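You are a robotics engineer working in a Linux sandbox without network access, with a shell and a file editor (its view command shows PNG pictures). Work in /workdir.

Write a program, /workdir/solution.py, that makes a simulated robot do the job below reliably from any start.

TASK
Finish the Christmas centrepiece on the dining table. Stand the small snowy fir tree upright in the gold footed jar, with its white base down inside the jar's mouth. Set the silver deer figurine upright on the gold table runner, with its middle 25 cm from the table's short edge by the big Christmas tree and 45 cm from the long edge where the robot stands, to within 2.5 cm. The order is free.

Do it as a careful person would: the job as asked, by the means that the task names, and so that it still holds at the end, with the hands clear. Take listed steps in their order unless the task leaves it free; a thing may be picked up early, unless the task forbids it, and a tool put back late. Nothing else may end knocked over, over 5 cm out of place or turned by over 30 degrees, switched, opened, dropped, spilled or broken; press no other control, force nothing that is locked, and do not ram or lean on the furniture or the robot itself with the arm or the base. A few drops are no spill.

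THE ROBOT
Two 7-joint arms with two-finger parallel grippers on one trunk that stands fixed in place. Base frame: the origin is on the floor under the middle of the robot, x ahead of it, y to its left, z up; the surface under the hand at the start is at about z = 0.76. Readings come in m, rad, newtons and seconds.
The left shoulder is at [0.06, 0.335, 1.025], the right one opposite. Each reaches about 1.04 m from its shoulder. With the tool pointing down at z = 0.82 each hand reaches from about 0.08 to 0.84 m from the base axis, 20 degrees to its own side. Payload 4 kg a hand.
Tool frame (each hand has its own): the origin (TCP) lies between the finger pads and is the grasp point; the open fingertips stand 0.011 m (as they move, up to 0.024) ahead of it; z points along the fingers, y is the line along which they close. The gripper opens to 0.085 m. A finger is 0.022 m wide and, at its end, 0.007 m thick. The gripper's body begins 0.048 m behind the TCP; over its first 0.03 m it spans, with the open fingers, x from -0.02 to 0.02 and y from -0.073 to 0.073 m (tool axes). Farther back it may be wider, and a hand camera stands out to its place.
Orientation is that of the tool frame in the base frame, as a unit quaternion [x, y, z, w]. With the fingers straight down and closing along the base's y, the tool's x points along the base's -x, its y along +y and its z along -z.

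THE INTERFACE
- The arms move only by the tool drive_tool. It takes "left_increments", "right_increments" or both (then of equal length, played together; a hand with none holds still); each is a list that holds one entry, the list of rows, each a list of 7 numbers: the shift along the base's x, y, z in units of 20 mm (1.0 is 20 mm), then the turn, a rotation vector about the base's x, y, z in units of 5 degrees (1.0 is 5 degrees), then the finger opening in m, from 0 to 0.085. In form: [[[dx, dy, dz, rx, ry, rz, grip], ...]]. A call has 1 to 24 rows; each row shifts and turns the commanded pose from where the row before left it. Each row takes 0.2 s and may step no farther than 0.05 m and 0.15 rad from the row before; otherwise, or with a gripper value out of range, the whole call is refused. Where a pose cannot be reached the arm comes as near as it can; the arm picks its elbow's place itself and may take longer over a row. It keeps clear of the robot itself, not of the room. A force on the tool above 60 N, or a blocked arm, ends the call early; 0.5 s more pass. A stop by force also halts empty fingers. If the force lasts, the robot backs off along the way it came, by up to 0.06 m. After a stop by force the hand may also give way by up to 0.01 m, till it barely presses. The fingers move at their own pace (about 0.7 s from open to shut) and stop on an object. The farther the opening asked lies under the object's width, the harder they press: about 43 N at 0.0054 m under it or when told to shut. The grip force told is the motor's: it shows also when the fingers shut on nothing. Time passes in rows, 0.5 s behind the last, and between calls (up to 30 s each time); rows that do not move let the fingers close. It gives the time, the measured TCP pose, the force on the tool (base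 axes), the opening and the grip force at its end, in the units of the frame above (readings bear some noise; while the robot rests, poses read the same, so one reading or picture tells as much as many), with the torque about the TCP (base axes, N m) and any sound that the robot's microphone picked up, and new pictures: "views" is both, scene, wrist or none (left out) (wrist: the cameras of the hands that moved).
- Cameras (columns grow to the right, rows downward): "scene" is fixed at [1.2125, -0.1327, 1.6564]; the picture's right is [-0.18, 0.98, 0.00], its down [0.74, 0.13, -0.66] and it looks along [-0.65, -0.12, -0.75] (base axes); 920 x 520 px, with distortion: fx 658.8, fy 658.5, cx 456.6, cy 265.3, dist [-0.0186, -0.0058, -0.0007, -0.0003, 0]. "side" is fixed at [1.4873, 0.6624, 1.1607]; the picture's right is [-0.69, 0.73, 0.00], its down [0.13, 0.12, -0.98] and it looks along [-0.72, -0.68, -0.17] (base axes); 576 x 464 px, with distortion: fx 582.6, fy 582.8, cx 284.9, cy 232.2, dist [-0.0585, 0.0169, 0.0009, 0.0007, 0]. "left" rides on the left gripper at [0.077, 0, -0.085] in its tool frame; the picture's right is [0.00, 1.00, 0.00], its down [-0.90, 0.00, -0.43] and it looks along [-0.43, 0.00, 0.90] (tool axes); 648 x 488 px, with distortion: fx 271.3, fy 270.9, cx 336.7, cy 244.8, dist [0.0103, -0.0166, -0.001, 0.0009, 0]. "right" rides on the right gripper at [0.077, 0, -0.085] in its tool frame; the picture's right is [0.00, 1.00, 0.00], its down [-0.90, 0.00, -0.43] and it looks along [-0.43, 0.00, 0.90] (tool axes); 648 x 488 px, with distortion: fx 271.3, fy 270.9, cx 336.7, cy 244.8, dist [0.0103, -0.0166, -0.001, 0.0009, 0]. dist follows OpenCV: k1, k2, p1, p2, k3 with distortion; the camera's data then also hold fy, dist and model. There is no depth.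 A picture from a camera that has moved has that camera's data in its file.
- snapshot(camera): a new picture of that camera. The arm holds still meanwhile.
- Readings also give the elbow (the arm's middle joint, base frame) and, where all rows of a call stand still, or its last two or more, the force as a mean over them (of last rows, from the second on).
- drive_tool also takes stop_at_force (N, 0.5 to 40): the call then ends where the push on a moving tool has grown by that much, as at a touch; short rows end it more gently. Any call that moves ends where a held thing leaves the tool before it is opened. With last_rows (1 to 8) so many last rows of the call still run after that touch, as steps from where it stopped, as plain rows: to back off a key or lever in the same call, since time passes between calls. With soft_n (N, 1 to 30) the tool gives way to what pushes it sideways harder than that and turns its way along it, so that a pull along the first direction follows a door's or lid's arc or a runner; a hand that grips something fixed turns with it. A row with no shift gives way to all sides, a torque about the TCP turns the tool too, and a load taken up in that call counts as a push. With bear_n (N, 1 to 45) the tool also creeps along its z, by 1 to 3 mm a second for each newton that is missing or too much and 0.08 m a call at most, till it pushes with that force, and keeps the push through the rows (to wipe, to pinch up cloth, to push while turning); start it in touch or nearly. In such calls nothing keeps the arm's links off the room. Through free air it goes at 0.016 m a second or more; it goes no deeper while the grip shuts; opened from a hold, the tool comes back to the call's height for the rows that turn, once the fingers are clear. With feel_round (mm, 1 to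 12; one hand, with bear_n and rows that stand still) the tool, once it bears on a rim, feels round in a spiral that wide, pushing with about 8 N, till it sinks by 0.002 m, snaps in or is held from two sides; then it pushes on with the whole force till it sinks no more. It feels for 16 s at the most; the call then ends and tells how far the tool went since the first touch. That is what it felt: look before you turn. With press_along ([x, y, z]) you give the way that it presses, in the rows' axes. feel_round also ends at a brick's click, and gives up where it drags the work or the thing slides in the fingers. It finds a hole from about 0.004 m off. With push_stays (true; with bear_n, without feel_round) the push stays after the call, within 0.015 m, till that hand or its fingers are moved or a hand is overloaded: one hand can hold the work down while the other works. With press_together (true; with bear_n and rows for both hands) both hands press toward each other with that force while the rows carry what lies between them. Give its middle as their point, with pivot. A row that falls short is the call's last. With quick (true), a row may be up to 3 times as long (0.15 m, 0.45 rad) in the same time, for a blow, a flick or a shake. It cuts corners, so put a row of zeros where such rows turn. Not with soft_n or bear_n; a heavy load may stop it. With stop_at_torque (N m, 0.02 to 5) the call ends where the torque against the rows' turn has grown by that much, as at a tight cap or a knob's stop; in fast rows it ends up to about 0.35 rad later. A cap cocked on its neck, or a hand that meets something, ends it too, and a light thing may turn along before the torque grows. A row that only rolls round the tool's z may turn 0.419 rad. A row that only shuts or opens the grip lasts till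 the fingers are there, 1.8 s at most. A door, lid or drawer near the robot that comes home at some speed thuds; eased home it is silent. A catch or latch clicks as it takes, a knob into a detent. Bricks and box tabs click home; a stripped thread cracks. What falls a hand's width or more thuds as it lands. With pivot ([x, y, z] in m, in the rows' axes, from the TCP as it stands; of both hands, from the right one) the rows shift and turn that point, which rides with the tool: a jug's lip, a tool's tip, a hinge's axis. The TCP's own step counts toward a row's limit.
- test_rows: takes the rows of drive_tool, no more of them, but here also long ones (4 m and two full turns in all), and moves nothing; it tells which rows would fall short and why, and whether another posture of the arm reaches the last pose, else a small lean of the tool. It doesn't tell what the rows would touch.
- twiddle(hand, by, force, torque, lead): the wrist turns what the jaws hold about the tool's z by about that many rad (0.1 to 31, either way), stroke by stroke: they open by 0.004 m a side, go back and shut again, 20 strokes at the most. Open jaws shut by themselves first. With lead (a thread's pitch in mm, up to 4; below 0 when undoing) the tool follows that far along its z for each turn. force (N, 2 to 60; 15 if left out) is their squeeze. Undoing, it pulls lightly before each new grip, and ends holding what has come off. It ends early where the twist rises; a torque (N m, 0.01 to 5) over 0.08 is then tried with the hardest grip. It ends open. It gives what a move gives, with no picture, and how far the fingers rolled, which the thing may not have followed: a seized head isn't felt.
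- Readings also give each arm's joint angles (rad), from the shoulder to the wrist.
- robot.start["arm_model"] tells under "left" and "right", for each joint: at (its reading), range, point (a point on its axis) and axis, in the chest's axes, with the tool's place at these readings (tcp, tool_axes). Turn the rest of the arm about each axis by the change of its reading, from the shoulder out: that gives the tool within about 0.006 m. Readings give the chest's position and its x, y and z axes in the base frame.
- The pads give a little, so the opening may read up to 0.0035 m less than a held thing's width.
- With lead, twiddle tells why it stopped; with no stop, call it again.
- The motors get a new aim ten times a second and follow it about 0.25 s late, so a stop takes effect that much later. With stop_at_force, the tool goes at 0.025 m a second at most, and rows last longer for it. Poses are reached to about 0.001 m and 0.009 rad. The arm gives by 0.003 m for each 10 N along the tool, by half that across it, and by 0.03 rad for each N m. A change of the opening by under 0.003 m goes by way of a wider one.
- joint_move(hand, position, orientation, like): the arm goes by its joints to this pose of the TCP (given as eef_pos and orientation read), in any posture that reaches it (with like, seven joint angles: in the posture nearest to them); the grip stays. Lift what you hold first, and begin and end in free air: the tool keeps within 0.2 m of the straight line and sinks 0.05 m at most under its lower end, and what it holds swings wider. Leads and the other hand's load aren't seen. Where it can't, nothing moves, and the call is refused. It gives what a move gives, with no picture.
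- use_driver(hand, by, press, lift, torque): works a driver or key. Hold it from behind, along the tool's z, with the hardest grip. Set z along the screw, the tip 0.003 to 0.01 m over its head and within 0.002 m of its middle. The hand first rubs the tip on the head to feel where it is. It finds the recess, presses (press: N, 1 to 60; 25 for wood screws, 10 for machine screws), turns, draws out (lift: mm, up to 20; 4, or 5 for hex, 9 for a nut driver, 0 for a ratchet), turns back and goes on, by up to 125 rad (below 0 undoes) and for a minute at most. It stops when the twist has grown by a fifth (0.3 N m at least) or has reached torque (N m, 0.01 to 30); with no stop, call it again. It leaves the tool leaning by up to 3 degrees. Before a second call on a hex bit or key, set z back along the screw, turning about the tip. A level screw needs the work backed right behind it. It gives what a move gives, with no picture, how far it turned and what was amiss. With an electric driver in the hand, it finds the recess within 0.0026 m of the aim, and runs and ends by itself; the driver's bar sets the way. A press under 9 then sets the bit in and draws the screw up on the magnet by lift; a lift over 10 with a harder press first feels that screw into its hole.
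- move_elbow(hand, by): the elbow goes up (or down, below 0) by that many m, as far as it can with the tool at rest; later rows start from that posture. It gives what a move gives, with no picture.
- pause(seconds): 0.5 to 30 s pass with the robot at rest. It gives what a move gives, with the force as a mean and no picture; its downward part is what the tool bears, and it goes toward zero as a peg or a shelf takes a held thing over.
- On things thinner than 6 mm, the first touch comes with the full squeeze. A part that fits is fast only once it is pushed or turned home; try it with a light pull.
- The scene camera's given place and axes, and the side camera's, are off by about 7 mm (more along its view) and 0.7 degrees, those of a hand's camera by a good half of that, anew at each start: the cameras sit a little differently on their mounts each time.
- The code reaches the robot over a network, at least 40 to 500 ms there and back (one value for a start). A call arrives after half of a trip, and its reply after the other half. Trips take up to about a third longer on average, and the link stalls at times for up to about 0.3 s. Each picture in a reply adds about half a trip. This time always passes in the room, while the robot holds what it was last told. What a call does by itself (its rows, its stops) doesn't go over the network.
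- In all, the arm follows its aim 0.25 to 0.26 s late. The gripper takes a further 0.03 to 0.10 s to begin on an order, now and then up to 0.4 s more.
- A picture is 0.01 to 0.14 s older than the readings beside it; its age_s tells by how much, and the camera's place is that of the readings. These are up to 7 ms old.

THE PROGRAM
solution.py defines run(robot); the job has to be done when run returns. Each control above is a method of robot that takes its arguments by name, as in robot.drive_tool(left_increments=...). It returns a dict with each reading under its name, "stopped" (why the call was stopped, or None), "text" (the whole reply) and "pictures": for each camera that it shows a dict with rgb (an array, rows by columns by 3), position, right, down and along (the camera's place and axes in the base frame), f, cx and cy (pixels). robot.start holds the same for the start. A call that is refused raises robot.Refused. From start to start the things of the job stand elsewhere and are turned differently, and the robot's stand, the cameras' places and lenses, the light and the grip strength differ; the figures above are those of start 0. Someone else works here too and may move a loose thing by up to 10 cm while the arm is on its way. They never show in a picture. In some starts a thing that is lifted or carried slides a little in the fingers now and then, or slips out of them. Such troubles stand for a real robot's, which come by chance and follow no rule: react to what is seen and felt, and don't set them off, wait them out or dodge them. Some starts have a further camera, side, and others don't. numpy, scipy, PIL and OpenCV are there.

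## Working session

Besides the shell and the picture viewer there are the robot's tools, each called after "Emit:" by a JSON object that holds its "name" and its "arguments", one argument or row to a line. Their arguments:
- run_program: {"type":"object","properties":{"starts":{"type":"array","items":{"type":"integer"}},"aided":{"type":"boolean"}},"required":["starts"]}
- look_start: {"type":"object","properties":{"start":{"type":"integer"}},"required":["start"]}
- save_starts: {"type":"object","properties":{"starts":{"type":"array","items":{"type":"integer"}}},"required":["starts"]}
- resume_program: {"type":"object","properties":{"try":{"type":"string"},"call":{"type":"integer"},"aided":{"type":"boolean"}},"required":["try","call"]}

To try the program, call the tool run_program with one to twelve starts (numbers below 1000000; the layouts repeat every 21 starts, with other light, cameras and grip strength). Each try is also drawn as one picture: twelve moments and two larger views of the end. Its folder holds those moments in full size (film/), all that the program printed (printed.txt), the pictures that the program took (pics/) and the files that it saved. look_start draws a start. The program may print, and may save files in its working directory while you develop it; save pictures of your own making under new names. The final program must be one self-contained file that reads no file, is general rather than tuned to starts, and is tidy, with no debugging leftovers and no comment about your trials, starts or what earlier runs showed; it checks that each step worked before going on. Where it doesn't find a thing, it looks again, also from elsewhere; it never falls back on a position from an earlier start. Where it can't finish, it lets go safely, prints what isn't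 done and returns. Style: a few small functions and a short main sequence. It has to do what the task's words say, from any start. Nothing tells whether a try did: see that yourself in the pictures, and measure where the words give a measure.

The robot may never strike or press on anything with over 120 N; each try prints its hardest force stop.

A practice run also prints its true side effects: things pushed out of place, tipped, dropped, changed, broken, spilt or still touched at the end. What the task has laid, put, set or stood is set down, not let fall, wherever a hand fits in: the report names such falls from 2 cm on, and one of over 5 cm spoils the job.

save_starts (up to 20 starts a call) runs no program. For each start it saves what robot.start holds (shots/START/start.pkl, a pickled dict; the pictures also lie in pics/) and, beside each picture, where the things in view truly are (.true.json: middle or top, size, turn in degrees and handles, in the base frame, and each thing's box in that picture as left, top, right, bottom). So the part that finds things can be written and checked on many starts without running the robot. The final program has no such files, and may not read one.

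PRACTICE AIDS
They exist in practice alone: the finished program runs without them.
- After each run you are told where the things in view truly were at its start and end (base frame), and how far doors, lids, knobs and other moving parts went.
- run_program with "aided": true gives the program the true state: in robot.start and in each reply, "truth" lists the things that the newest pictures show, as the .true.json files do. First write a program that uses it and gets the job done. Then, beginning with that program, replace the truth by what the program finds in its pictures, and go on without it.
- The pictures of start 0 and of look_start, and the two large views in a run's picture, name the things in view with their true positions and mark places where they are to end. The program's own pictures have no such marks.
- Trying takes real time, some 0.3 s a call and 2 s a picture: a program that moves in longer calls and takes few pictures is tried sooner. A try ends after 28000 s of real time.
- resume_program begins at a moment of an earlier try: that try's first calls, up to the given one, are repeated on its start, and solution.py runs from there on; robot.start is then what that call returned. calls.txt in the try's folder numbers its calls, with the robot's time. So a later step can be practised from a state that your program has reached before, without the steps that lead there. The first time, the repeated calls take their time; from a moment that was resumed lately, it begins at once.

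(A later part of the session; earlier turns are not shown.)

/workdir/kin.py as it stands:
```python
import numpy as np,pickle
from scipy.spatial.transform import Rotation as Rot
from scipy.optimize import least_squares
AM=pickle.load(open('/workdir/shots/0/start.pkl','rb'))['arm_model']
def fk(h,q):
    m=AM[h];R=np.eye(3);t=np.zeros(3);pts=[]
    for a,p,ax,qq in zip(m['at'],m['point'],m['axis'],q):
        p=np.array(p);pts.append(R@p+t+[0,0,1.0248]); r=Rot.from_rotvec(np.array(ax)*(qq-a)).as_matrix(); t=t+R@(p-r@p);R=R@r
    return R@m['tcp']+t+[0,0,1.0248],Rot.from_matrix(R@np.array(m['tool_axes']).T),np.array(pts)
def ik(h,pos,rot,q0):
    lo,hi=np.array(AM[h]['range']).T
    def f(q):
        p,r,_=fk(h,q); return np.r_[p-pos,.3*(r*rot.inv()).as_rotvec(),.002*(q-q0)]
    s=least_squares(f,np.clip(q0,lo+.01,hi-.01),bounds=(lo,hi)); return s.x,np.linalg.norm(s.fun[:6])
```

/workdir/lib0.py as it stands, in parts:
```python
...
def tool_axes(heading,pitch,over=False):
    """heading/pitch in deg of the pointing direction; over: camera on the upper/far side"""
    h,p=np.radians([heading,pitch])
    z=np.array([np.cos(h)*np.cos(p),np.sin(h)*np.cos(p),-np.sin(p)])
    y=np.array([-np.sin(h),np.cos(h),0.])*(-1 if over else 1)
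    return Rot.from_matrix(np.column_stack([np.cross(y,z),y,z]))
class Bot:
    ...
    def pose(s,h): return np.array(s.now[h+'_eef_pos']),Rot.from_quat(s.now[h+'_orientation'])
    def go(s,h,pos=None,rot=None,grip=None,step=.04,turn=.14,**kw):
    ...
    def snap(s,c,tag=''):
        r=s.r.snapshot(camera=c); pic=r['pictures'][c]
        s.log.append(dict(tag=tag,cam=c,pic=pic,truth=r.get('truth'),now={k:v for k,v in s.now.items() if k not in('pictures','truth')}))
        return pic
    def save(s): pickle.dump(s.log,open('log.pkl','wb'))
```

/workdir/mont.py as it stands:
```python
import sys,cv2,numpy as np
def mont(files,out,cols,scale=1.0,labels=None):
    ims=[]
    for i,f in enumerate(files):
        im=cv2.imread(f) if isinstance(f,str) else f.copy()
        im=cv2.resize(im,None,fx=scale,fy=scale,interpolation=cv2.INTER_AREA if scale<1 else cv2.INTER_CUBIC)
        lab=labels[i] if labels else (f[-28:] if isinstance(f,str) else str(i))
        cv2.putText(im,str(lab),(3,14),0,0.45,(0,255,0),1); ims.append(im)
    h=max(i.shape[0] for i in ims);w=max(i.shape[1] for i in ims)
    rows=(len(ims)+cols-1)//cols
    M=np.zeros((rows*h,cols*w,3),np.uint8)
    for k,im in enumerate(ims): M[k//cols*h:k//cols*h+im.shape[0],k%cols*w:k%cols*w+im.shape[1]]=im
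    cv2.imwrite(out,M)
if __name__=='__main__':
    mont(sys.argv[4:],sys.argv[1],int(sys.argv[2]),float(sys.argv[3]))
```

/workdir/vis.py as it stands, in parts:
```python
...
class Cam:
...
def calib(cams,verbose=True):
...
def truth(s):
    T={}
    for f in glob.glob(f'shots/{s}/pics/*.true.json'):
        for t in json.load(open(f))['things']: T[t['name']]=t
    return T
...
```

```bash
cd /workdir; head -42 runs/005_start2/printed.txt | grep -v '^right_\|^chest' | sed "s/('small[^)]*), //; s/('foote[^)]*)//" | cut -c1-210
```

```text
left t 1.5 to [0.505 0.2   1.17 ] err [-0.0004 -0.001   0.0002] 0.1 F [0.4, -0.4, -0.1] T [0.03, 0.03, -0.01] gap 0.0852 0.1 q [-0.059, 0.445, -0.654, 0.972, 0.272, 1.799, 2.658]
right t 3.0 to [ 0.501 -0.212  1.17 ] err [0.0012 0.0018 0.0028] 0.1 F [0.1, 1.0, 0.5] T [0.02, 0.0, -0.01] gap 0.085 0.0 q [-0.201, 0.487, -0.925, 0.981, 0.396, 1.827, 2.585]
right t 6.1 to [ 0.42 -0.35  1.17] err [-0.002  -0.0024 -0.0013] 0.4 F [-1.1, 0.7, 0.0] T [-0.03, -0.04, 0.01] gap 0.085 0.1 q [-0.555, 0.143, -0.585, 1.335, 0.075, 1.681, 1.555]
right t 9.3 to [ 0.42 -0.35  1.17] err [ 0.0007 -0.0004 -0.0008] 0.4 F [0.8, 0.9, 0.2] T [0.02, -0.01, -0.02] gap 0.085 0.1 q [-0.513, 0.003, -0.44, 1.475, -0.012, 1.496, 0.077]
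left t 12.4 to [0.469 0.096 0.983] err [ 0.0006  0.0011 -0.0019] 0.1 F [-0.2, 0.4, 0.3] T [-0.02, 0.03, -0.03] gap 0.0852 0.1 q [0.452, 0.545, -0.29, 1.384, 0.314, 1.384, 0.775]
STOP stopped in row 9 (left hand): the force on the tool changed by as much as was asked; the commanded pose now lies on the row's line, as far along as the tool got
left t 16.4 to [0.469 0.117 0.885] err [-0.0009 -0.0066  0.0291] 0.2 F [-1.2, 0.0, 0.3] T [0.01, -0.05, 0.03] gap 0.0852 0.2 q [0.435, 0.592, -0.276, 1.534, 0.346, 1.189, 0.738]
## open [0.4682 0.1103 0.9142] [-0.9, 0.2, 0.0] [0.01, -0.03, 0.01] 0.0852 [('deer ', [0.488, 0.105, 0.844], -83.0, 0)]
left t 21.5 to [0.468 0.11  0.914] err [0.0006 0.0003 0.0006] 0.6 F [0.4, 0.1, 1.2] T [0.07, -0.34, -0.05] gap 0.0111 27.2 q [0.438, 0.588, -0.274, 1.539, 0.351, 1.182, 0.735]
## shut [0.4687 0.1106 0.9148] [0.0, -0.6, 1.2] [-0.02, -0.34, -0.06] 0.0111 [('deer ', [0.496, 0.091, 0.844], -109.0, 1)]
left t 26.0 to [0.469 0.117 0.925] err [-0.001   0.0004 -0.0002] 0.2 F [1.3, -0.7, 1.3] T [0.11, -0.35, -0.04] gap 0.0087 26.2 q [0.426, 0.565, -0.278, 1.541, 0.347, 1.199, 0.75]
## lift [0.4679 0.1172 0.9252] [-0.1, -0.1, 2.5] [0.29, -0.48, 0.02] 0.0087 [('deer ', [0.485, 0.101, 0.85], -109.0, 10)]
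t: 28.7
left_eef_pos: [0.4679, 0.1172, 0.9252]
left_orientation: [-0.703, 0.703, 0.07, 0.081]
left_ft_force: [-0.1, -0.1, 2.5]
left_mean force: [0.84, -0.26, 1.95]
left_torque: [0.29, -0.48, 0.02]
left_finger_gap: 0.0087
left_grip_force: 27.0
left_joint angles: [0.428, 0.565, -0.276, 1.541, 0.347, 1.199, 0.747]
left_elbow: [0.265, 0.2407, 1.3829]
left t 33.2 to [0.755 0.162 0.925] err [-0.0001 -0.0007  0.0039] 0.2 F [-3.3, 2.0, 7.1] T [-0.4, 0.05, -0.14] gap 0.0082 26.9 q [0.024, 1.026, -0.703, 0.744, 0.632, 1.309, 2.92]
## carry [0.7549 0.1614 0.9288] [-2.4, 0.7, 6.3] [-0.39, 0.11, -0.08] 0.0082 [('deer ', [0.736, 0.153, 0.852], 146.0, 14), ]
STOP stopped in row 3 (left hand): the force on the tool changed by as much as was asked; the commanded pose now lies on the row's line, as far along as the tool got
left t 37.9 to [0.755 0.162 0.88 ] err [-0.0006 -0.0012  0.0491] 0.7 F [-2.1, -0.2, 3.8] T [-0.46, 0.09, -0.13] gap 0.0076 26.9 q [0.019, 1.023, -0.709, 0.75, 0.627, 1.304, 2.923]
## down [0.7554 0.1609 0.9292] [-2.0, -0.9, 3.8] [-0.47, 0.15, -0.1] 0.0081 [('deer ', [0.736, 0.154, 0.853], 146.0, 15), ]
left t 42.8 to [0.755 0.161 0.929] err [ 0.0007  0.0014 -0.0007] 0.8 F [0.4, 0.5, 0.4] T [0.0, -0.01, 0.01] gap 0.0848 0.1 q [0.035, 1.026, -0.693, 0.738, 0.639, 1.314, 2.913]
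left t 44.1 to [0.736 0.168 1.026] err [0.0013 0.0015 0.0002] 0.0 F [-0.5, -0.3, -1.0] T [0.0, 0.05, 0.01] gap 0.0848 0.1 q [0.059, 0.935, -0.703, 0.59, 0.602, 1.524, 2.972]
## off [0.7376 0.169  1.0267] [-0.1, -0.2, 0.4] [0.0, -0.01, 0.0] 0.0848 [('deer ', [0.741, 0.168, 0.846], 144.0, 2), ]
STOP stopped in row 8 (left hand): the arm was blocked; the commanded pose is now the measured one
```

View /workdir/runs/005_start2/film.png

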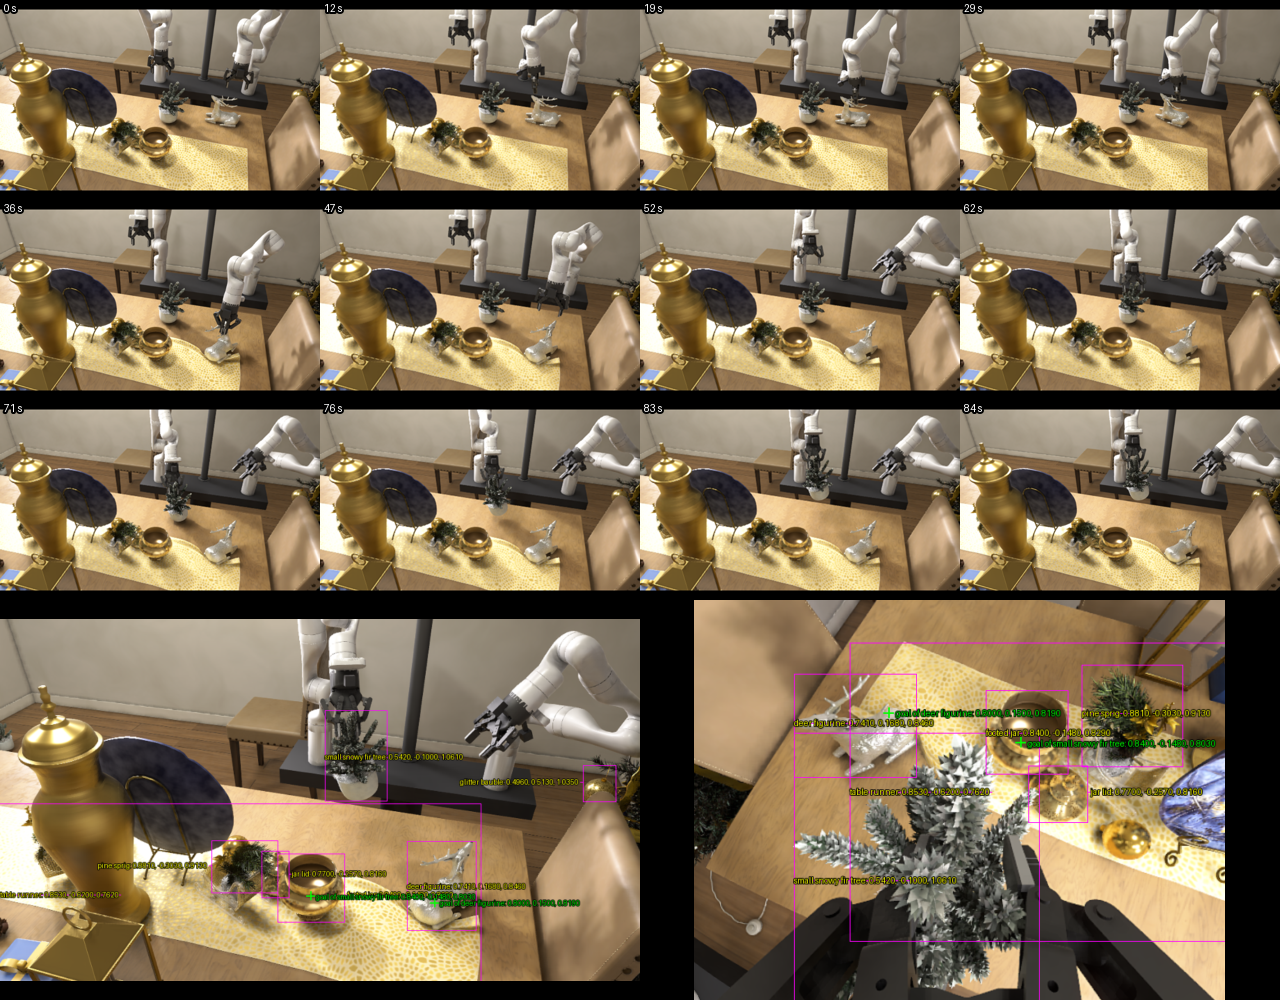

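```bash
cd /workdir; cat > t4.py <<'E'
from kin import *
from lib0 import tool_axes
np.set_printoptions(precision=2,suppress=True,linewidth=150)
for s in range(40):
    d=pickle.load(open(f'shots/{s}/start.pkl','rb'))
    if d['left_joint angles'][1]<0 or d['right_joint angles'][6]<0: print(s,d['left_joint angles'],d['right_joint angles'])
for h,q,seq in(('left',[0,.3,-.4,1.3,.1,1.6,2.6],[([.42,.2,1.17],0,85,0),([.45,.2,1.17],90,90,0),([.47,.2,1.15],0,65,1),([.55,.15,1.15],-45,45,1),([.6,.08,1.1],-40,40,1),([.8,.12,1.1],-80,40,1),([.8,.12,1.0],-85,20,1),([.55,.1,1.0],-45,15,1),([.5,.1,1.05],-90,20,1)]),
  ('right',[-.3,.3,-.7,1.3,.2,1.6,2.6],[([.42,-.2,1.17],0,85,0),([.45,-.2,1.17],-90,90,0),([.45,-.2,1.17],0,60,1),([.45,-.35,1.15],50,50,1),([.6,-.15,1.15],10,45,1),([.45,-.45,1.05],90,25,1)])):
    q=np.array(q)
    for p,hd,pt,o in seq:
        q,e=ik(h,p,tool_axes(hd,pt,o),q); P=fk(h,q)[2]; print(h,p,hd,pt,q,round(e,4),'elbow',P[3],'wrist',P[5])
E
python3 t4.py
```

```text
15 [2.323, -0.723, 1.501, 1.616, 0.721, 1.583, 2.307] [0.089, 0.325, -0.572, 1.276, 0.175, 1.59, 2.506]
17 [-0.024, 0.559, -0.686, 1.312, 0.347, 1.391, 2.494] [0.553, 0.51, 0.89, 1.4, -0.394, 1.417, -2.806]
left [0.42, 0.2, 1.17] 0 85 [ 0.    0.13 -0.44  1.34  0.09  1.6   2.72] 0.0 elbow [0.11 0.34 1.44] wrist [0.39 0.2  1.48]
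left [0.45, 0.2, 1.17] 90 90 [ 0.18  0.25 -0.2   1.18  0.05  1.72  1.21] 0.0 elbow [0.16 0.32 1.43] wrist [0.45 0.2  1.48]
left [0.47, 0.2, 1.15] 0 65 [ 0.19 -0.01 -0.24  1.63  0.19  1.13 -0.48] 0.0001 elbow [0.06 0.34 1.45] wrist [0.34 0.2  1.43]
left [0.55, 0.15, 1.15] -45 45 [-0.13  0.08 -0.22  1.73 -0.66  0.8   1.05] 0.0001 elbow [0.09 0.34 1.44] wrist [0.4  0.3  1.37]
left [0.6, 0.08, 1.1] -40 40 [ 0.03  0.23 -0.28  1.8  -0.72  0.39  0.99] 0.0 elbow [0.15 0.33 1.44] wrist [0.42 0.23 1.3 ]
left [0.8, 0.12, 1.1] -80 40 [-0.04  1.18 -0.07  0.03 -0.8   1.67  1.21] 0.0113 elbow [0.45 0.35 1.18] wrist [0.74 0.35 1.29]
left [0.8, 0.12, 1.0] -85 20 [-0.15  1.32 -0.25  0.35 -0.98  1.52  1.65] 0.0001 elbow [0.46 0.4  1.13] wrist [0.77 0.41 1.11]
left [0.55, 0.1, 1.0] -45 15 [ 0.23  0.53  0.22  2.41 -2.34  1.23  2.9 ] 0.0001 elbow [0.27 0.29 1.39] wrist [0.34 0.31 1.08]
left [0.5, 0.1, 1.05] -90 20 [ 0.14  0.58  0.41  1.82 -1.34  1.61  2.42] 0.0 elbow [0.29 0.3  1.37] wrist [0.5  0.39 1.16]
right [0.42, -0.2, 1.17] 0 85 [-0.26  0.17 -0.77  1.33  0.16  1.61  2.65] 0.0 elbow [ 0.12 -0.35  1.44] wrist [ 0.39 -0.2   1.48]
right [0.45, -0.2, 1.17] -90 90 [-0.02  0.28 -0.49  1.17  0.13  1.73  1.13] 0.0 elbow [ 0.17 -0.34  1.43] wrist [ 0.45 -0.2   1.48]
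right [0.45, -0.2, 1.17] 0 60 [-0.24 -0.12 -0.62  1.68  0.14  1.08 -0.44] 0.0001 elbow [ 0.01 -0.32  1.44] wrist [ 0.3  -0.2   1.44]
right [0.45, -0.35, 1.15] 50 50 [-0.75  0.02 -0.17  1.74 -0.71  1.35  1.6 ] 0.0001 elbow [ 0.06 -0.34  1.45] wrist [ 0.32 -0.5   1.39]
right [0.6, -0.15, 1.15] 10 45 [ 0.22  0.12 -0.21  1.69  0.36  0.59 -0.47] 0.0002 elbow [ 0.11 -0.32  1.44] wrist [ 0.38 -0.19  1.37]
right [0.45, -0.45, 1.05] 90 25 [-1.34  1.18 -1.41  1.31  0.02  1.62  1.65] 0.0 elbow [ 0.14 -0.71  1.19] wrist [ 0.45 -0.73  1.18]
```

```bash
cd /workdir; cat >> lib0.py <<'E'
    def jm(s,h,pos,rot,like):
        try: s.now=s.r.joint_move(hand=h,position=list(map(float,pos)),orientation=rot.as_quat().tolist(),like=like)
        except s.r.Refused as e: print('REFUSED',e); return
        p,r=s.pose(h)
        print(h,'JM t',s.now['t'],s.now['stopped'],'to',pos,'err',(p-pos).round(4),round(np.degrees((rot*r.inv()).magnitude()),1),'q',s.now[h+'_joint angles'])
E
cat > p1.py <<'E'
def run(robot):
    b=Bot(robot)
    T={t['name']:t for t in robot.start['truth']}
    tree=np.array(T['small snowy fir tree']['centre']); deer=np.array(T['deer figurine']['centre'])
    def shot(h,tag):
        b.now=robot.pause(seconds=.5); b.snap(h,tag)
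    def view(h,target,dist,heading,pitch,over=True):
        R=tool_axes(heading,pitch,over)
        cam=np.array(target)-dist*R.apply([-.2,0,.98])
        b.go(h,cam-R.apply([.077,0,-.085]),R); shot(h,'tree')
    for h in('left','right'):
        p,r=b.pose(h); b.go(h,[p[0],p[1],1.16])
    b.jm('left',[.42,.22,1.17],tool_axes(0,80),[0,.13,-.44,1.34,.09,1.6,2.72]); shot('left','survey')
    b.jm('right',[.42,-.2,1.17],tool_axes(0,80),[-.26,.17,-.77,1.33,.16,1.61,2.65]); shot('right','survey')
    for p,hd,pt,o in(([.52,.22,1.13],70,90,0),([.42,.2,1.17],0,70,1),([.5,.2,1.12],0,45,1),([.55,.18,1.15],-45,45,1)):
        b.go('left',p,tool_axes(hd,pt,o)); shot('left','survey')
    for p,hd,pt,o in(([.52,-.2,1.15],-70,90,0),([.45,-.2,1.17],0,65,1),([.64,-.15,1.15],10,45,1),([.47,-.3,1.15],45,50,1)):
        b.go('right',p,tool_axes(hd,pt,o)); shot('right','survey')
    tr=tree+[0,0,.03]
    for hd,p in((30,75),(60,40),(75,15),(90,5),(90,40)): view('right',tr,.33,hd,p)
    b.go('right',[.42,-.45,1.15],tool_axes(30,60,1))
    for hd,p in((-60,35),(-70,15),(-90,10),(-110,25),(-90,45)): view('left',tr,.33,hd,p)
    b.save()
E
cat lib0.py p1.py > solution.py
```

```text
(no output)
```

Emit:
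{"name": "run_program", "arguments": {
  "starts": [4,9,15,17],
  "aided": true
}}

```text
start 4: the program ran to its end; ended at 74 s after 63 calls; force stops 0; side effects: none; picture: runs/006_start4/film.png
truly, at the start (base frame, m): small snowy fir tree middle [0.464, -0.173, 0.905], turned 1.0 degrees; jar top [0.79, -0.148, 0.803], turned -90.0 degrees; deer figurine middle [0.408, 0.204, 0.844], turned -90.0 degrees; table runner middle [0.796, -0.613, 0.761], its own corners [[0.623, 0.305, 0.761], [0.622, -1.527, 0.761], [0.967, -1.529, 0.761], [0.967, 0.302, 0.761]], 100% lying open; jar lid middle [0.72, -0.257, 0.816], turned -50.0 degrees; footed jar middle [0.79, -0.148, 0.829], turned -90.0 degrees; glitter bauble middle [0.446, 0.513, 1.035], turned -11.0 degrees; pine sprig middle [0.831, -0.303, 0.913], turned -115.0 degrees; hammered ball ornament middle [0.666, -0.397, 0.798], turned -120.0 degrees; tuft of snow batting middle [0.816, -0.332, 0.823]; toy sleigh middle [0.807, -0.349, 0.831], turned -115.0 degrees
truly, at the end (base frame, m): small snowy fir tree middle [0.464, -0.173, 0.905], turned 1.0 degrees; jar top [0.79, -0.148, 0.803], turned -90.0 degrees; deer figurine middle [0.408, 0.204, 0.844], turned -90.0 degrees; table runner middle [0.796, -0.613, 0.761], its own corners [[0.623, 0.305, 0.761], [0.622, -1.527, 0.761], [0.967, -1.529, 0.761], [0.967, 0.302, 0.761]], 100% lying open; marbled platter middle [0.754, -0.559, 0.986], turned -87.0 degrees; hammered ball ornament middle [0.666, -0.397, 0.798], turned -120.0 degrees; plate easel middle [0.727, -0.56, 0.925], turned -87.0 degrees
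.17] err [0.0006 0.     0.0002] 0.6 F [0.1, 0.3, 0.3] T [-0.01, 0.0, -0.01] gap 0.0851 0.1 q [0.014, -0.052, -0.419, 1.602, 0.18, 1.19, -0.476]
right t 33.2 to [ 0.64 -0.15  1.15] err [-0.0006  0.0004 -0.0006] 0.2 F [-0.4, -0.3, 0.9] T [-0.01, 0.02, 0.01] gap 0.0851 0.2 q [0.068, 0.225, -0.382, 1.576, 0.429, 0.623, -0.487]
right t 37.3 to [ 0.47 -0.3   1.15] err [-0.0019  0.0005  0.0006] 0.4 F [-0.6, 0.3, 0.4] T [0.01, 0.0, -0.01] gap 0.0851 0.1 q [-0.805, -0.037, -0.384, 1.792, -0.723, 1.199, 1.415]
right t 40.0 to [ 0.401 -0.209  1.162] err [ 0.0015 -0.0012  0.0011] 0.5 F [0.7, 0.1, -0.1] T [-0.01, 0.01, 0.0] gap 0.0851 0.0 q [-1.286, -0.257, -1.175, 1.562, -0.386, 1.457, 0.62]
right t 43.5 to [ 0.369 -0.337  1.08 ] err [-0.0005  0.0008 -0.0012] 0.1 F [0.1, -0.6, -0.5] T [0.03, 0.0, 0.02] gap 0.0851 0.2 q [-1.129, 0.052, -0.297, 2.084, -0.819, 1.415, 2.185]
right t 46.2 to [ 0.404 -0.398  0.986] err [ 0.0006 -0.0002 -0.0004] 0.2 F [-0.1, -1.4, 0.7] T [-0.07, 0.01, -0.08] gap 0.0851 0.1 q [-1.157, 0.777, -0.339, 1.85, -0.761, 1.503, 2.583]
right t 48.6 to [ 0.464 -0.411  0.945] err [ 0.0003 -0.0002 -0.0001] 0.3 F [-0.3, -0.1, 0.8] T [-0.01, 0.01, -0.01] gap 0.0851 0.1 q [-0.977, 1.133, -0.387, 1.398, -0.677, 1.749, 2.466]
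right t 51.4 to [ 0.464 -0.363  1.08 ] err [-0.0001  0.0006  0.0001] 0.3 F [-0.3, 0.2, 0.3] T [-0.02, -0.01, 0.0] gap 0.0851 0.0 q [-0.826, 0.51, -0.375, 1.471, -0.578, 1.627, 2.124]
right t 54.8 to [ 0.42 -0.45  1.15] err [-0.0014  0.0001 -0.0006] 0.3 F [-0.6, -0.3, -0.5] T [0.01, 0.0, -0.02] gap 0.0851 0.1 q [-0.922, -0.028, -0.185, 1.688, -0.52, 1.34, 1.347]
left t 57.0 to [0.363 0.002 1.063] err [-0.001  -0.0015 -0.0012] 0.5 F [-0.6, 0.1, -0.4] T [0.01, -0.03, 0.02] gap 0.0853 0.1 q [0.569, -0.075, 0.003, 2.361, -1.7, 0.386, 1.998]
left t 65.0 to [0.384 0.046 0.986] err [-0.0037 -0.0138  0.0258] 7.5 F [-0.9, 0.1, 0.0] T [0.02, 0.01, 0.01] gap 0.0853 0.0 q [-2.058, -0.873, -1.518, 2.531, -1.756, 2.046, 2.519]
left t 67.8 to [0.464 0.064 0.966] err [0.0016 0.0005 0.0003] 0.4 F [0.1, -0.3, 0.4] T [0.03, 0.0, 0.03] gap 0.0853 0.0 q [-2.765, -0.97, -2.344, 1.976, -1.592, 2.053, 2.829]
left t 70.4 to [0.539 0.034 1.026] err [-0.0011  0.0004 -0.0002] 0.5 F [0.3, -0.1, -0.1] T [-0.05, 0.03, 0.0] gap 0.0853 0.2 q [-2.782, -0.901, -2.442, 1.271, -1.401, 1.97, 2.295]
left t 73.0 to [0.464 0.003 1.096] err [ 0.      0.001  -0.0003] 0.5 F [-0.2, 0.1, 0.8] T [0.02, -0.04, 0.03] gap 0.0853 0.1 q [-2.248, -0.447, -2.129, 1.62, -1.166, 1.499, 1.888]

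start 9: the program ran to its end; ended at 80 s after 63 calls; force stops 0; side effects: none; picture: runs/006_start9/film.png
truly, at the start (base frame, m): small snowy fir tree middle [0.478, -0.232, 0.905], turned -176.0 degrees; deer figurine middle [0.392, 0.143, 0.844], turned -90.0 degrees; table runner middle [0.796, -0.663, 0.761], its own corners [[0.623, 0.255, 0.761], [0.622, -1.577, 0.761], [0.967, -1.579, 0.761], [0.967, 0.252, 0.761]], 100% lying open; glitter bauble middle [0.446, 0.463, 1.035], turned -11.0 degrees; bauble middle [0.344, 0.561, 0.912], turned -28.0 degrees
truly, at the end (base frame, m): small snowy fir tree middle [0.478, -0.232, 0.905], turned -176.0 degrees; deer figurine middle [0.392, 0.143, 0.844], turned -90.0 degrees; table runner middle [0.796, -0.663, 0.761], its own corners [[0.623, 0.255, 0.761], [0.622, -1.577, 0.761], [0.967, -1.579, 0.761], [0.967, 0.252, 0.761]], 100% lying open; marbled platter middle [0.754, -0.609, 0.986], turned -87.0 degrees; hammered ball ornament middle [0.666, -0.447, 0.798], turned -120.0 degrees; footed jar middle [0.79, -0.198, 0.829], turned -90.0 degrees
 0.0002  0.0004 -0.0018] 0.2 F [0.1, 0.3, 0.4] T [0.02, -0.01, -0.02] gap 0.0852 0.2 q [0.038, -0.052, -0.396, 1.607, 0.178, 1.187, -0.475]
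right t 36.8 to [ 0.64 -0.15  1.15] err [ 0.0009  0.0003 -0.0017] 0.2 F [0.0, 1.0, 0.4] T [-0.01, 0.0, -0.02] gap 0.0852 0.1 q [0.082, 0.227, -0.36, 1.576, 0.417, 0.614, -0.476]
right t 41.4 to [ 0.47 -0.3   1.15] err [-0.0027  0.0012  0.0042] 0.3 F [0.4, 0.3, 0.5] T [0.0, -0.02, 0.01] gap 0.0852 0.0 q [-0.764, -0.042, -0.347, 1.784, -0.716, 1.206, 1.395]
right t 44.7 to [ 0.415 -0.268  1.162] err [ 0.002  -0.0012  0.0013] 0.3 F [0.1, -1.1, 0.6] T [0.06, 0.03, 0.04] gap 0.0852 0.1 q [-1.037, -0.079, -0.99, 1.553, -0.206, 1.408, 0.581]
right t 48.9 to [ 0.383 -0.396  1.08 ] err [-0.0028  0.0013 -0.003 ] 0.3 F [0.2, -0.6, 0.7] T [-0.01, 0.01, 0.0] gap 0.0852 0.1 q [-1.258, 0.187, -0.377, 1.95, -0.749, 1.438, 2.192]
right t 52.0 to [ 0.418 -0.457  0.986] err [-0.0009  0.0001  0.0011] 0.4 F [-1.4, -0.2, -0.1] T [-0.02, -0.02, -0.02] gap 0.0852 0.0 q [-1.222, 0.864, -0.4, 1.642, -0.681, 1.595, 2.459]
right t 55.0 to [ 0.478 -0.47   0.945] err [ 0.0009 -0.001  -0.002 ] 0.3 F [-0.3, 0.0, 0.7] T [0.01, 0.0, -0.02] gap 0.0852 0.1 q [-1.023, 1.232, -0.447, 1.15, -0.621, 1.878, 2.353]
right t 58.4 to [ 0.478 -0.422  1.08 ] err [ 0.0013 -0.0009 -0.0004] 0.3 F [-0.1, -0.5, -0.3] T [-0.04, 0.01, 0.0] gap 0.0852 0.0 q [-0.904, 0.628, -0.426, 1.285, -0.504, 1.721, 2.103]
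right t 62.4 to [ 0.42 -0.45  1.15] err [-0.001  -0.0016  0.0018] 0.5 F [-0.5, -0.1, -0.7] T [0.0, 0.03, 0.0] gap 0.0852 0.2 q [-0.995, -0.023, -0.253, 1.677, -0.52, 1.349, 1.337]
left t 65.0 to [ 0.377 -0.057  1.063] err [-0.0024  0.0018 -0.0015] 0.3 F [0.3, -0.5, 0.0] T [0.0, 0.02, 0.02] gap 0.0852 0.1 q [0.62, 0.037, -0.103, 2.248, -1.829, 0.274, 2.035]
left t 69.1 to [ 0.398 -0.013  0.986] err [ 0.0048 -0.0019  0.0008] 0.1 F [-0.3, -0.1, -0.3] T [0.02, -0.02, 0.01] gap 0.0852 0.0 q [0.415, 0.565, 0.211, 2.508, -2.129, 1.361, 3.009]
left t 72.1 to [0.478 0.005 0.966] err [-0.0037 -0.0019  0.0004] 0.3 F [-0.5, 0.2, 0.5] T [-0.01, -0.01, 0.03] gap 0.0852 0.0 q [0.164, 0.815, 0.161, 1.977, -1.599, 1.499, 2.775]
left t 75.5 to [ 0.553 -0.025  1.026] err [ 0.0021  0.0004 -0.0016] 0.5 F [-0.1, 0.4, 0.5] T [-0.02, -0.04, 0.0] gap 0.0852 0.1 q [0.255, 0.867, 0.215, 1.182, -1.218, 1.641, 2.124]
left t 78.8 to [ 0.478 -0.056  1.096] err [-0.0017  0.0014 -0.0009] 0.4 F [-0.1, 1.1, 0.1] T [-0.01, -0.01, -0.02] gap 0.0852 0.0 q [0.686, 0.375, 0.443, 1.56, -1.011, 1.185, 1.658]

start 15: the program ran to its end; ended at 80 s after 63 calls; force stops 0; side effects: none; picture: runs/006_start15/film.png
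truly, at the start (base frame, m): small snowy fir tree middle [0.471, -0.126, 0.905], turned 76.0 degrees; jar top [0.79, -0.098, 0.803], turned -90.0 degrees; deer figurine middle [0.377, 0.283, 0.844], turned -90.0 degrees; table runner middle [0.796, -0.563, 0.761], its own corners [[0.623, 0.355, 0.761], [0.622, -1.477, 0.761], [0.967, -1.479, 0.761], [0.967, 0.352, 0.761]], 100% lying open; glitter bauble middle [0.446, 0.563, 1.035], turned -11.0 degrees; bauble middle [0.344, 0.661, 0.912], turned -28.0 degrees; jar lid middle [0.72, -0.207, 0.816], turned -50.0 degrees; hammered ball ornament middle [0.666, -0.347, 0.798], turned -120.0 degrees; pine sprig middle [0.831, -0.253, 0.913], turned -115.0 degrees
truly, at the end (base frame, m): small snowy fir tree middle [0.471, -0.126, 0.905], turned 76.0 degrees; jar top [0.79, -0.098, 0.803], turned -90.0 degrees; deer figurine middle [0.377, 0.283, 0.844], turned -90.0 degrees; table runner middle [0.796, -0.563, 0.761], its own corners [[0.623, 0.355, 0.761], [0.622, -1.477, 0.761], [0.967, -1.479, 0.761], [0.967, 0.352, 0.761]], 100% lying open; marbled platter middle [0.754, -0.509, 0.986], turned -87.0 degrees; plate easel middle [0.727, -0.51, 0.925], turned -87.0 degrees; hammered ball ornament middle [0.666, -0.347, 0.798], turned -120.0 degrees; footed jar middle [0.79, -0.098, 0.829], turned -90.0 degrees
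0.0001  0.0002  0.0011] 0.6 F [-0.4, 0.3, -0.4] T [0.01, -0.02, 0.01] gap 0.085 0.1 q [0.044, -0.047, -0.389, 1.592, 0.175, 1.204, -0.476]
right t 38.4 to [ 0.64 -0.15  1.15] err [ 0.0026  0.     -0.0008] 0.3 F [-0.7, 0.3, 0.2] T [0.01, 0.03, -0.05] gap 0.085 0.0 q [0.086, 0.229, -0.358, 1.571, 0.424, 0.618, -0.476]
right t 42.4 to [ 0.47 -0.3   1.15] err [-0.0022 -0.0009  0.0019] 0.5 F [0.2, -1.0, -0.1] T [0.04, -0.05, -0.01] gap 0.085 0.1 q [-0.782, -0.042, -0.354, 1.794, -0.724, 1.199, 1.412]
right t 45.3 to [ 0.408 -0.162  1.162] err [-0.0015 -0.0004  0.0027] 0.3 F [-0.6, -0.4, 0.8] T [0.02, 0.02, -0.01] gap 0.085 0.0 q [-1.379, -0.307, -1.326, 1.508, -0.433, 1.475, 0.545]
right t 48.9 to [ 0.376 -0.29   1.08 ] err [ 0.0017  0.003  -0.0019] 0.3 F [-0.1, 0.0, 1.1] T [0.03, -0.04, -0.02] gap 0.085 0.0 q [-0.902, -0.016, -0.206, 2.155, -0.897, 1.332, 2.117]
right t 51.7 to [ 0.411 -0.351  0.986] err [ 0.0006 -0.0013 -0.0013] 0.5 F [-0.5, 0.0, 0.4] T [-0.03, 0.0, -0.03] gap 0.085 0.1 q [-1.044, 0.737, -0.283, 1.953, -0.852, 1.452, 2.649]
right t 54.3 to [ 0.471 -0.364  0.945] err [ 0.0007  0.0004 -0.0004] 0.2 F [-0.6, 0.3, 0.1] T [-0.02, -0.02, -0.03] gap 0.085 0.1 q [-0.89, 1.086, -0.337, 1.513, -0.761, 1.672, 2.534]
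right t 57.1 to [ 0.471 -0.316  1.08 ] err [-0.0012  0.0009  0.0016] 0.1 F [-0.8, -0.1, 0.1] T [-0.08, -0.01, -0.02] gap 0.085 0.1 q [-0.709, 0.457, -0.314, 1.541, -0.648, 1.567, 2.108]
right t 60.8 to [ 0.42 -0.45  1.15] err [ 0.0006 -0.0003  0.0008] 0.2 F [0.1, -0.3, 0.1] T [-0.03, 0.01, 0.01] gap 0.085 0.1 q [-0.834, -0.026, -0.106, 1.682, -0.515, 1.339, 1.333]
left t 62.7 to [0.37  0.049 1.063] err [-0.0014  0.0002  0.0013] 0.1 F [-1.0, 1.2, 0.4] T [-0.02, 0.03, 0.0] gap 0.0852 0.1 q [0.461, -0.12, 0.127, 2.388, -1.48, 0.56, 1.937]
left t 71.0 to [0.391 0.093 0.986] err [ 0.0004 -0.0012 -0.0013] 0.3 F [-0.4, 0.1, -0.1] T [0.03, 0.04, 0.04] gap 0.0852 0.0 q [-2.662, -0.846, -2.037, 2.532, -1.543, 2.051, 3.054]
left t 73.5 to [0.471 0.111 0.966] err [0.0001 0.0019 0.    ] 0.3 F [0.1, 0.1, 0.0] T [0.0, 0.01, 0.03] gap 0.0852 0.1 q [-2.957, -0.932, -2.464, 1.936, -1.449, 1.986, 2.866]
left t 76.1 to [0.546 0.081 1.026] err [-0.0008 -0.0003 -0.0005] 0.6 F [0.2, 0.0, -0.1] T [-0.07, 0.03, 0.03] gap 0.0852 0.1 q [-2.864, -0.916, -2.429, 1.237, -1.367, 2.035, 2.334]
left t 78.8 to [0.471 0.05  1.096] err [ 0.0015 -0.0015  0.0006] 0.2 F [-0.4, -0.3, -0.1] T [0.05, -0.04, 0.02] gap 0.0852 0.0 q [-2.354, -0.447, -2.126, 1.618, -1.136, 1.576, 1.965]

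start 17: the program ran to its end; ended at 87 s after 63 calls; force stops 0; side effects: none; picture: runs/006_start17/film.png
truly, at the start (base frame, m): small snowy fir tree middle [0.469, -0.217, 0.905], turned -84.0 degrees; jar top [0.84, -0.198, 0.803], turned -90.0 degrees; deer figurine middle [0.451, 0.02, 0.844], turned -90.0 degrees; table runner middle [0.846, -0.663, 0.761], its own corners [[0.673, 0.255, 0.761], [0.672, -1.577, 0.761], [1.017, -1.579, 0.761], [1.017, 0.252, 0.761]], 100% lying open; glitter bauble middle [0.496, 0.463, 1.035], turned -11.0 degrees; hammered ball ornament middle [0.716, -0.447, 0.798], turned -120.0 degrees; jar lid middle [0.77, -0.307, 0.816], turned -50.0 degrees; pine sprig middle [0.881, -0.353, 0.913], turned -115.0 degrees; footed jar middle [0.84, -0.198, 0.829], turned -90.0 degrees; tuft of snow batting middle [0.866, -0.382, 0.823]; marbled platter middle [0.804, -0.609, 0.986], turned -87.0 degrees; toy sleigh middle [0.857, -0.399, 0.831], turned -115.0 degrees; plate easel middle [0.777, -0.61, 0.925], turned -87.0 degrees
truly, at the end (base frame, m): small snowy fir tree middle [0.469, -0.217, 0.905], turned -84.0 degrees; jar top [0.84, -0.198, 0.803], turned -90.0 degrees; deer figurine middle [0.451, 0.02, 0.844], turned -90.0 degrees; table runner middle [0.846, -0.663, 0.761], its own corners [[0.673, 0.255, 0.761], [0.672, -1.577, 0.761], [1.017, -1.579, 0.761], [1.017, 0.252, 0.761]], 100% lying open; marbled platter middle [0.804, -0.609, 0.986], turned -87.0 degrees
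 0.0015 -0.0003  0.0004] 0.4 F [0.0, -0.1, 0.0] T [0.01, -0.01, 0.01] gap 0.0852 0.1 q [0.023, -0.052, -0.401, 1.6, 0.166, 1.187, -0.457]
right t 49.4 to [ 0.64 -0.15  1.15] err [-0.0015  0.0004 -0.0025] 0.5 F [0.1, 0.3, 0.8] T [0.03, -0.01, -0.01] gap 0.0852 0.0 q [0.075, 0.225, -0.375, 1.58, 0.431, 0.623, -0.496]
right t 53.4 to [ 0.47 -0.3   1.15] err [ 0.0024 -0.0003  0.0035] 0.5 F [0.8, 0.2, -1.1] T [0.04, -0.01, 0.0] gap 0.0852 0.1 q [-0.752, -0.035, -0.339, 1.782, -0.719, 1.192, 1.407]
right t 56.2 to [ 0.406 -0.253  1.162] err [-0.0004 -0.0003 -0.0007] 0.4 F [-0.2, -0.3, 0.9] T [0.01, 0.02, 0.01] gap 0.0852 0.1 q [-1.028, -0.133, -0.972, 1.583, -0.25, 1.41, 0.581]
right t 59.7 to [ 0.374 -0.381  1.08 ] err [ 0.0005 -0.0001  0.0003] 0.3 F [0.7, 0.0, 0.7] T [0.02, 0.01, -0.01] gap 0.0852 0.0 q [-1.185, 0.148, -0.297, 1.979, -0.764, 1.461, 2.199]
right t 62.4 to [ 0.409 -0.442  0.986] err [-0.0012  0.0006 -0.0012] 0.2 F [-0.2, 0.2, -0.4] T [0.02, -0.03, -0.02] gap 0.0852 0.0 q [-1.183, 0.827, -0.323, 1.717, -0.719, 1.592, 2.534]
right t 64.8 to [ 0.469 -0.455  0.945] err [-0.0012  0.0006  0.0017] 0.3 F [0.1, 0.5, -0.2] T [-0.01, 0.0, -0.06] gap 0.0852 0.0 q [-1.002, 1.18, -0.38, 1.244, -0.658, 1.861, 2.414]
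right t 67.7 to [ 0.469 -0.407  1.08 ] err [-0.0012 -0.0015 -0.002 ] 0.4 F [-0.4, -0.2, 0.6] T [0.04, 0.02, 0.02] gap 0.0852 0.1 q [-0.867, 0.578, -0.354, 1.358, -0.541, 1.707, 2.143]
right t 71.1 to [ 0.42 -0.45  1.15] err [0.0007 0.     0.0022] 0.1 F [0.6, -0.4, -0.3] T [0.02, -0.03, 0.01] gap 0.0852 0.0 q [-0.92, -0.026, -0.19, 1.677, -0.517, 1.342, 1.335]
left t 73.6 to [ 0.368 -0.042  1.063] err [-0.0005  0.0006  0.0005] 0.2 F [-0.4, 0.4, 0.1] T [-0.02, -0.04, -0.01] gap 0.0852 0.1 q [0.583, -0.002, -0.112, 2.285, -1.817, 0.295, 2.035]
left t 77.7 to [0.389 0.002 0.986] err [-0.0024 -0.0077  0.0149] 4.1 F [0.2, -0.2, -0.1] T [0.01, 0.02, 0.01] gap 0.0852 0.0 q [0.033, 0.442, -0.312, 2.531, -2.222, 1.023, 3.067]
left t 80.3 to [0.469 0.02  0.966] err [-0.0002 -0.0001 -0.0028] 0.5 F [0.3, -1.2, -1.0] T [-0.03, 0.0, -0.01] gap 0.0852 0.2 q [-0.145, 0.836, -0.223, 1.979, -1.452, 1.251, 2.78]
left t 83.0 to [ 0.544 -0.01   1.026] err [-0.0022 -0.0009  0.0011] 0.3 F [1.0, -0.4, 0.2] T [0.03, 0.02, -0.07] gap 0.0852 0.0 q [0.075, 0.831, -0.108, 1.248, -1.019, 1.491, 2.089]
left t 85.7 to [ 0.469 -0.041  1.096] err [ 0.0009 -0.0003  0.0013] 0.2 F [-0.6, 0.1, -0.6] T [0.02, 0.03, -0.01] gap 0.0852 0.0 q [0.4, 0.337, 0.063, 1.578, -0.873, 1.093, 1.597]
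```

```bash
cd /workdir; grep -h 'JM\|REF\|STOP' runs/006*/printed.txt; cat > t5.py <<'E'
from vis import *
from mont import mont
from t2 import draw
allc=[]
for s in (4,9,15,17):
    L=pickle.load(open(f'runs/006_start{s}/log.pkl','rb'));t=truth(s)['small snowy fir tree']
    for h in('left','right'):
        cams=[Cam(l['pic']) for l in L if l['cam']==h]
        print(s,h,end=' ');calib(cams[:5]);print(s,h,end=' '); calib(cams)
        Q=Rot.from_euler('z',-t['yaw'],degrees=True).as_matrix()
        for c in cams:
            c.p=Q@(c.p-[*t['centre'][:2],0]); c.R=Q@c.R; allc.append(c)
pickle.dump(allc,open('treecams.pkl','wb'))
L=pickle.load(open(f'runs/006_start4/log.pkl','rb'))
mont([l['pic']['rgb'][...,::-1] for l in L],'v/a.png',5,.6)
E
python3 t5.py
```

```text
left JM t 9.1 None to [0.42, 0.22, 1.17] err [0.0001 0.0001 0.0001] 0.3 q [-0.063, 0.044, -0.431, 1.438, 0.086, 1.499, 2.779]
right JM t 12.1 None to [0.42, -0.2, 1.17] err [-0.0005 -0.0003 -0.0001] 0.4 q [-0.272, 0.082, -0.733, 1.414, 0.127, 1.506, 2.693]
left JM t 5.1 None to [0.42, 0.22, 1.17] err [-0.0001  0.0003  0.0001] 0.2 q [-0.103, 0.045, -0.469, 1.438, 0.082, 1.497, 2.779]
right JM t 23.0 None to [0.42, -0.2, 1.17] err [-0.0001 -0.0001 -0.0004] 0.3 q [-0.286, 0.091, -0.757, 1.41, 0.138, 1.513, 2.677]
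left JM t 3.9 None to [0.42, 0.22, 1.17] err [-0.0004  0.0002  0.0005] 0.4 q [-0.094, 0.049, -0.461, 1.431, 0.084, 1.506, 2.782]
right JM t 7.2 None to [0.42, -0.2, 1.17] err [-0.0004 -0.0003 -0.0003] 0.3 q [-0.3, 0.091, -0.773, 1.41, 0.138, 1.513, 2.679]
left JM t 3.8 None to [0.42, 0.22, 1.17] err [-0.0002  0.0003  0.0002] 0.4 q [-0.094, 0.045, -0.454, 1.435, 0.075, 1.503, 2.786]
right JM t 7.0 None to [0.42, -0.2, 1.17] err [ 0.0002 -0.0004 -0.0005] 0.2 q [-0.269, 0.087, -0.735, 1.412, 0.134, 1.51, 2.684]
4 left n 550 med 0.176 was 2.405 mm [ 4.3 -2.7  8.4] deg [ 0.03  0.14 -0.43]
4 left n 1707 med 0.215 was 1.65 mm [ 4.3 -2.4  8.5] deg [ 0.08  0.14 -0.41]
4 right n 1584 med 0.097 was 0.913 mm [ 2.   1.7 -0.3] deg [-0.04  0.19  0.1 ]
4 right n 3151 med 0.124 was 0.684 mm [2.3 1.9 0.3] deg [-0.01  0.16  0.13]
9 left n 1021 med 0.106 was 1.195 mm [-2.3 -0.1  4.5] deg [ 0.15 -0.51  0.29]
9 left n 2349 med 0.15 was 1.424 mm [-2.3 -0.6  4.7] deg [ 0.1  -0.52  0.33]
9 right n 1552 med 0.124 was 1.948 mm [-0.9  8.4  1.4] deg [-0.02  0.45  0.17]
9 right n 2772 med 0.146 was 1.875 mm [-0.5  8.4  1.7] deg [-0.01  0.43  0.18]
15 left n 1784 med 0.08 was 0.437 mm [-0.3 -4.5 -5.5] deg [-0.12  0.09  0.26]
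15 left n 3011 med 0.113 was 0.45 mm [-0.7 -4.4 -5.5] deg [-0.1   0.12  0.28]
15 right n 1571 med 0.09 was 0.916 mm [-1.5 -0.6 -2.8] deg [ 0.45  0.07 -0.12]
15 right n 3478 med 0.11 was 0.848 mm [-1.3 -0.5 -2.4] deg [ 0.47  0.06 -0.11]
17 left n 1900 med 0.095 was 1.291 mm [-0.4 -1.1  0.2] deg [ 0.45  0.01 -0.14]
17 left n 3766 med 0.124 was 1.201 mm [-0.8 -1.4 -0.1] deg [ 0.42  0.05 -0.18]
17 right n 2192 med 0.094 was 0.282 mm [ 3.2 -2.8  1.7] deg [-0.08 -0.07 -0.05]
17 right n 4029 med 0.124 was 0.367 mm [ 3.2 -2.7  2.4] deg [-0.06 -0.07 -0.04]
```

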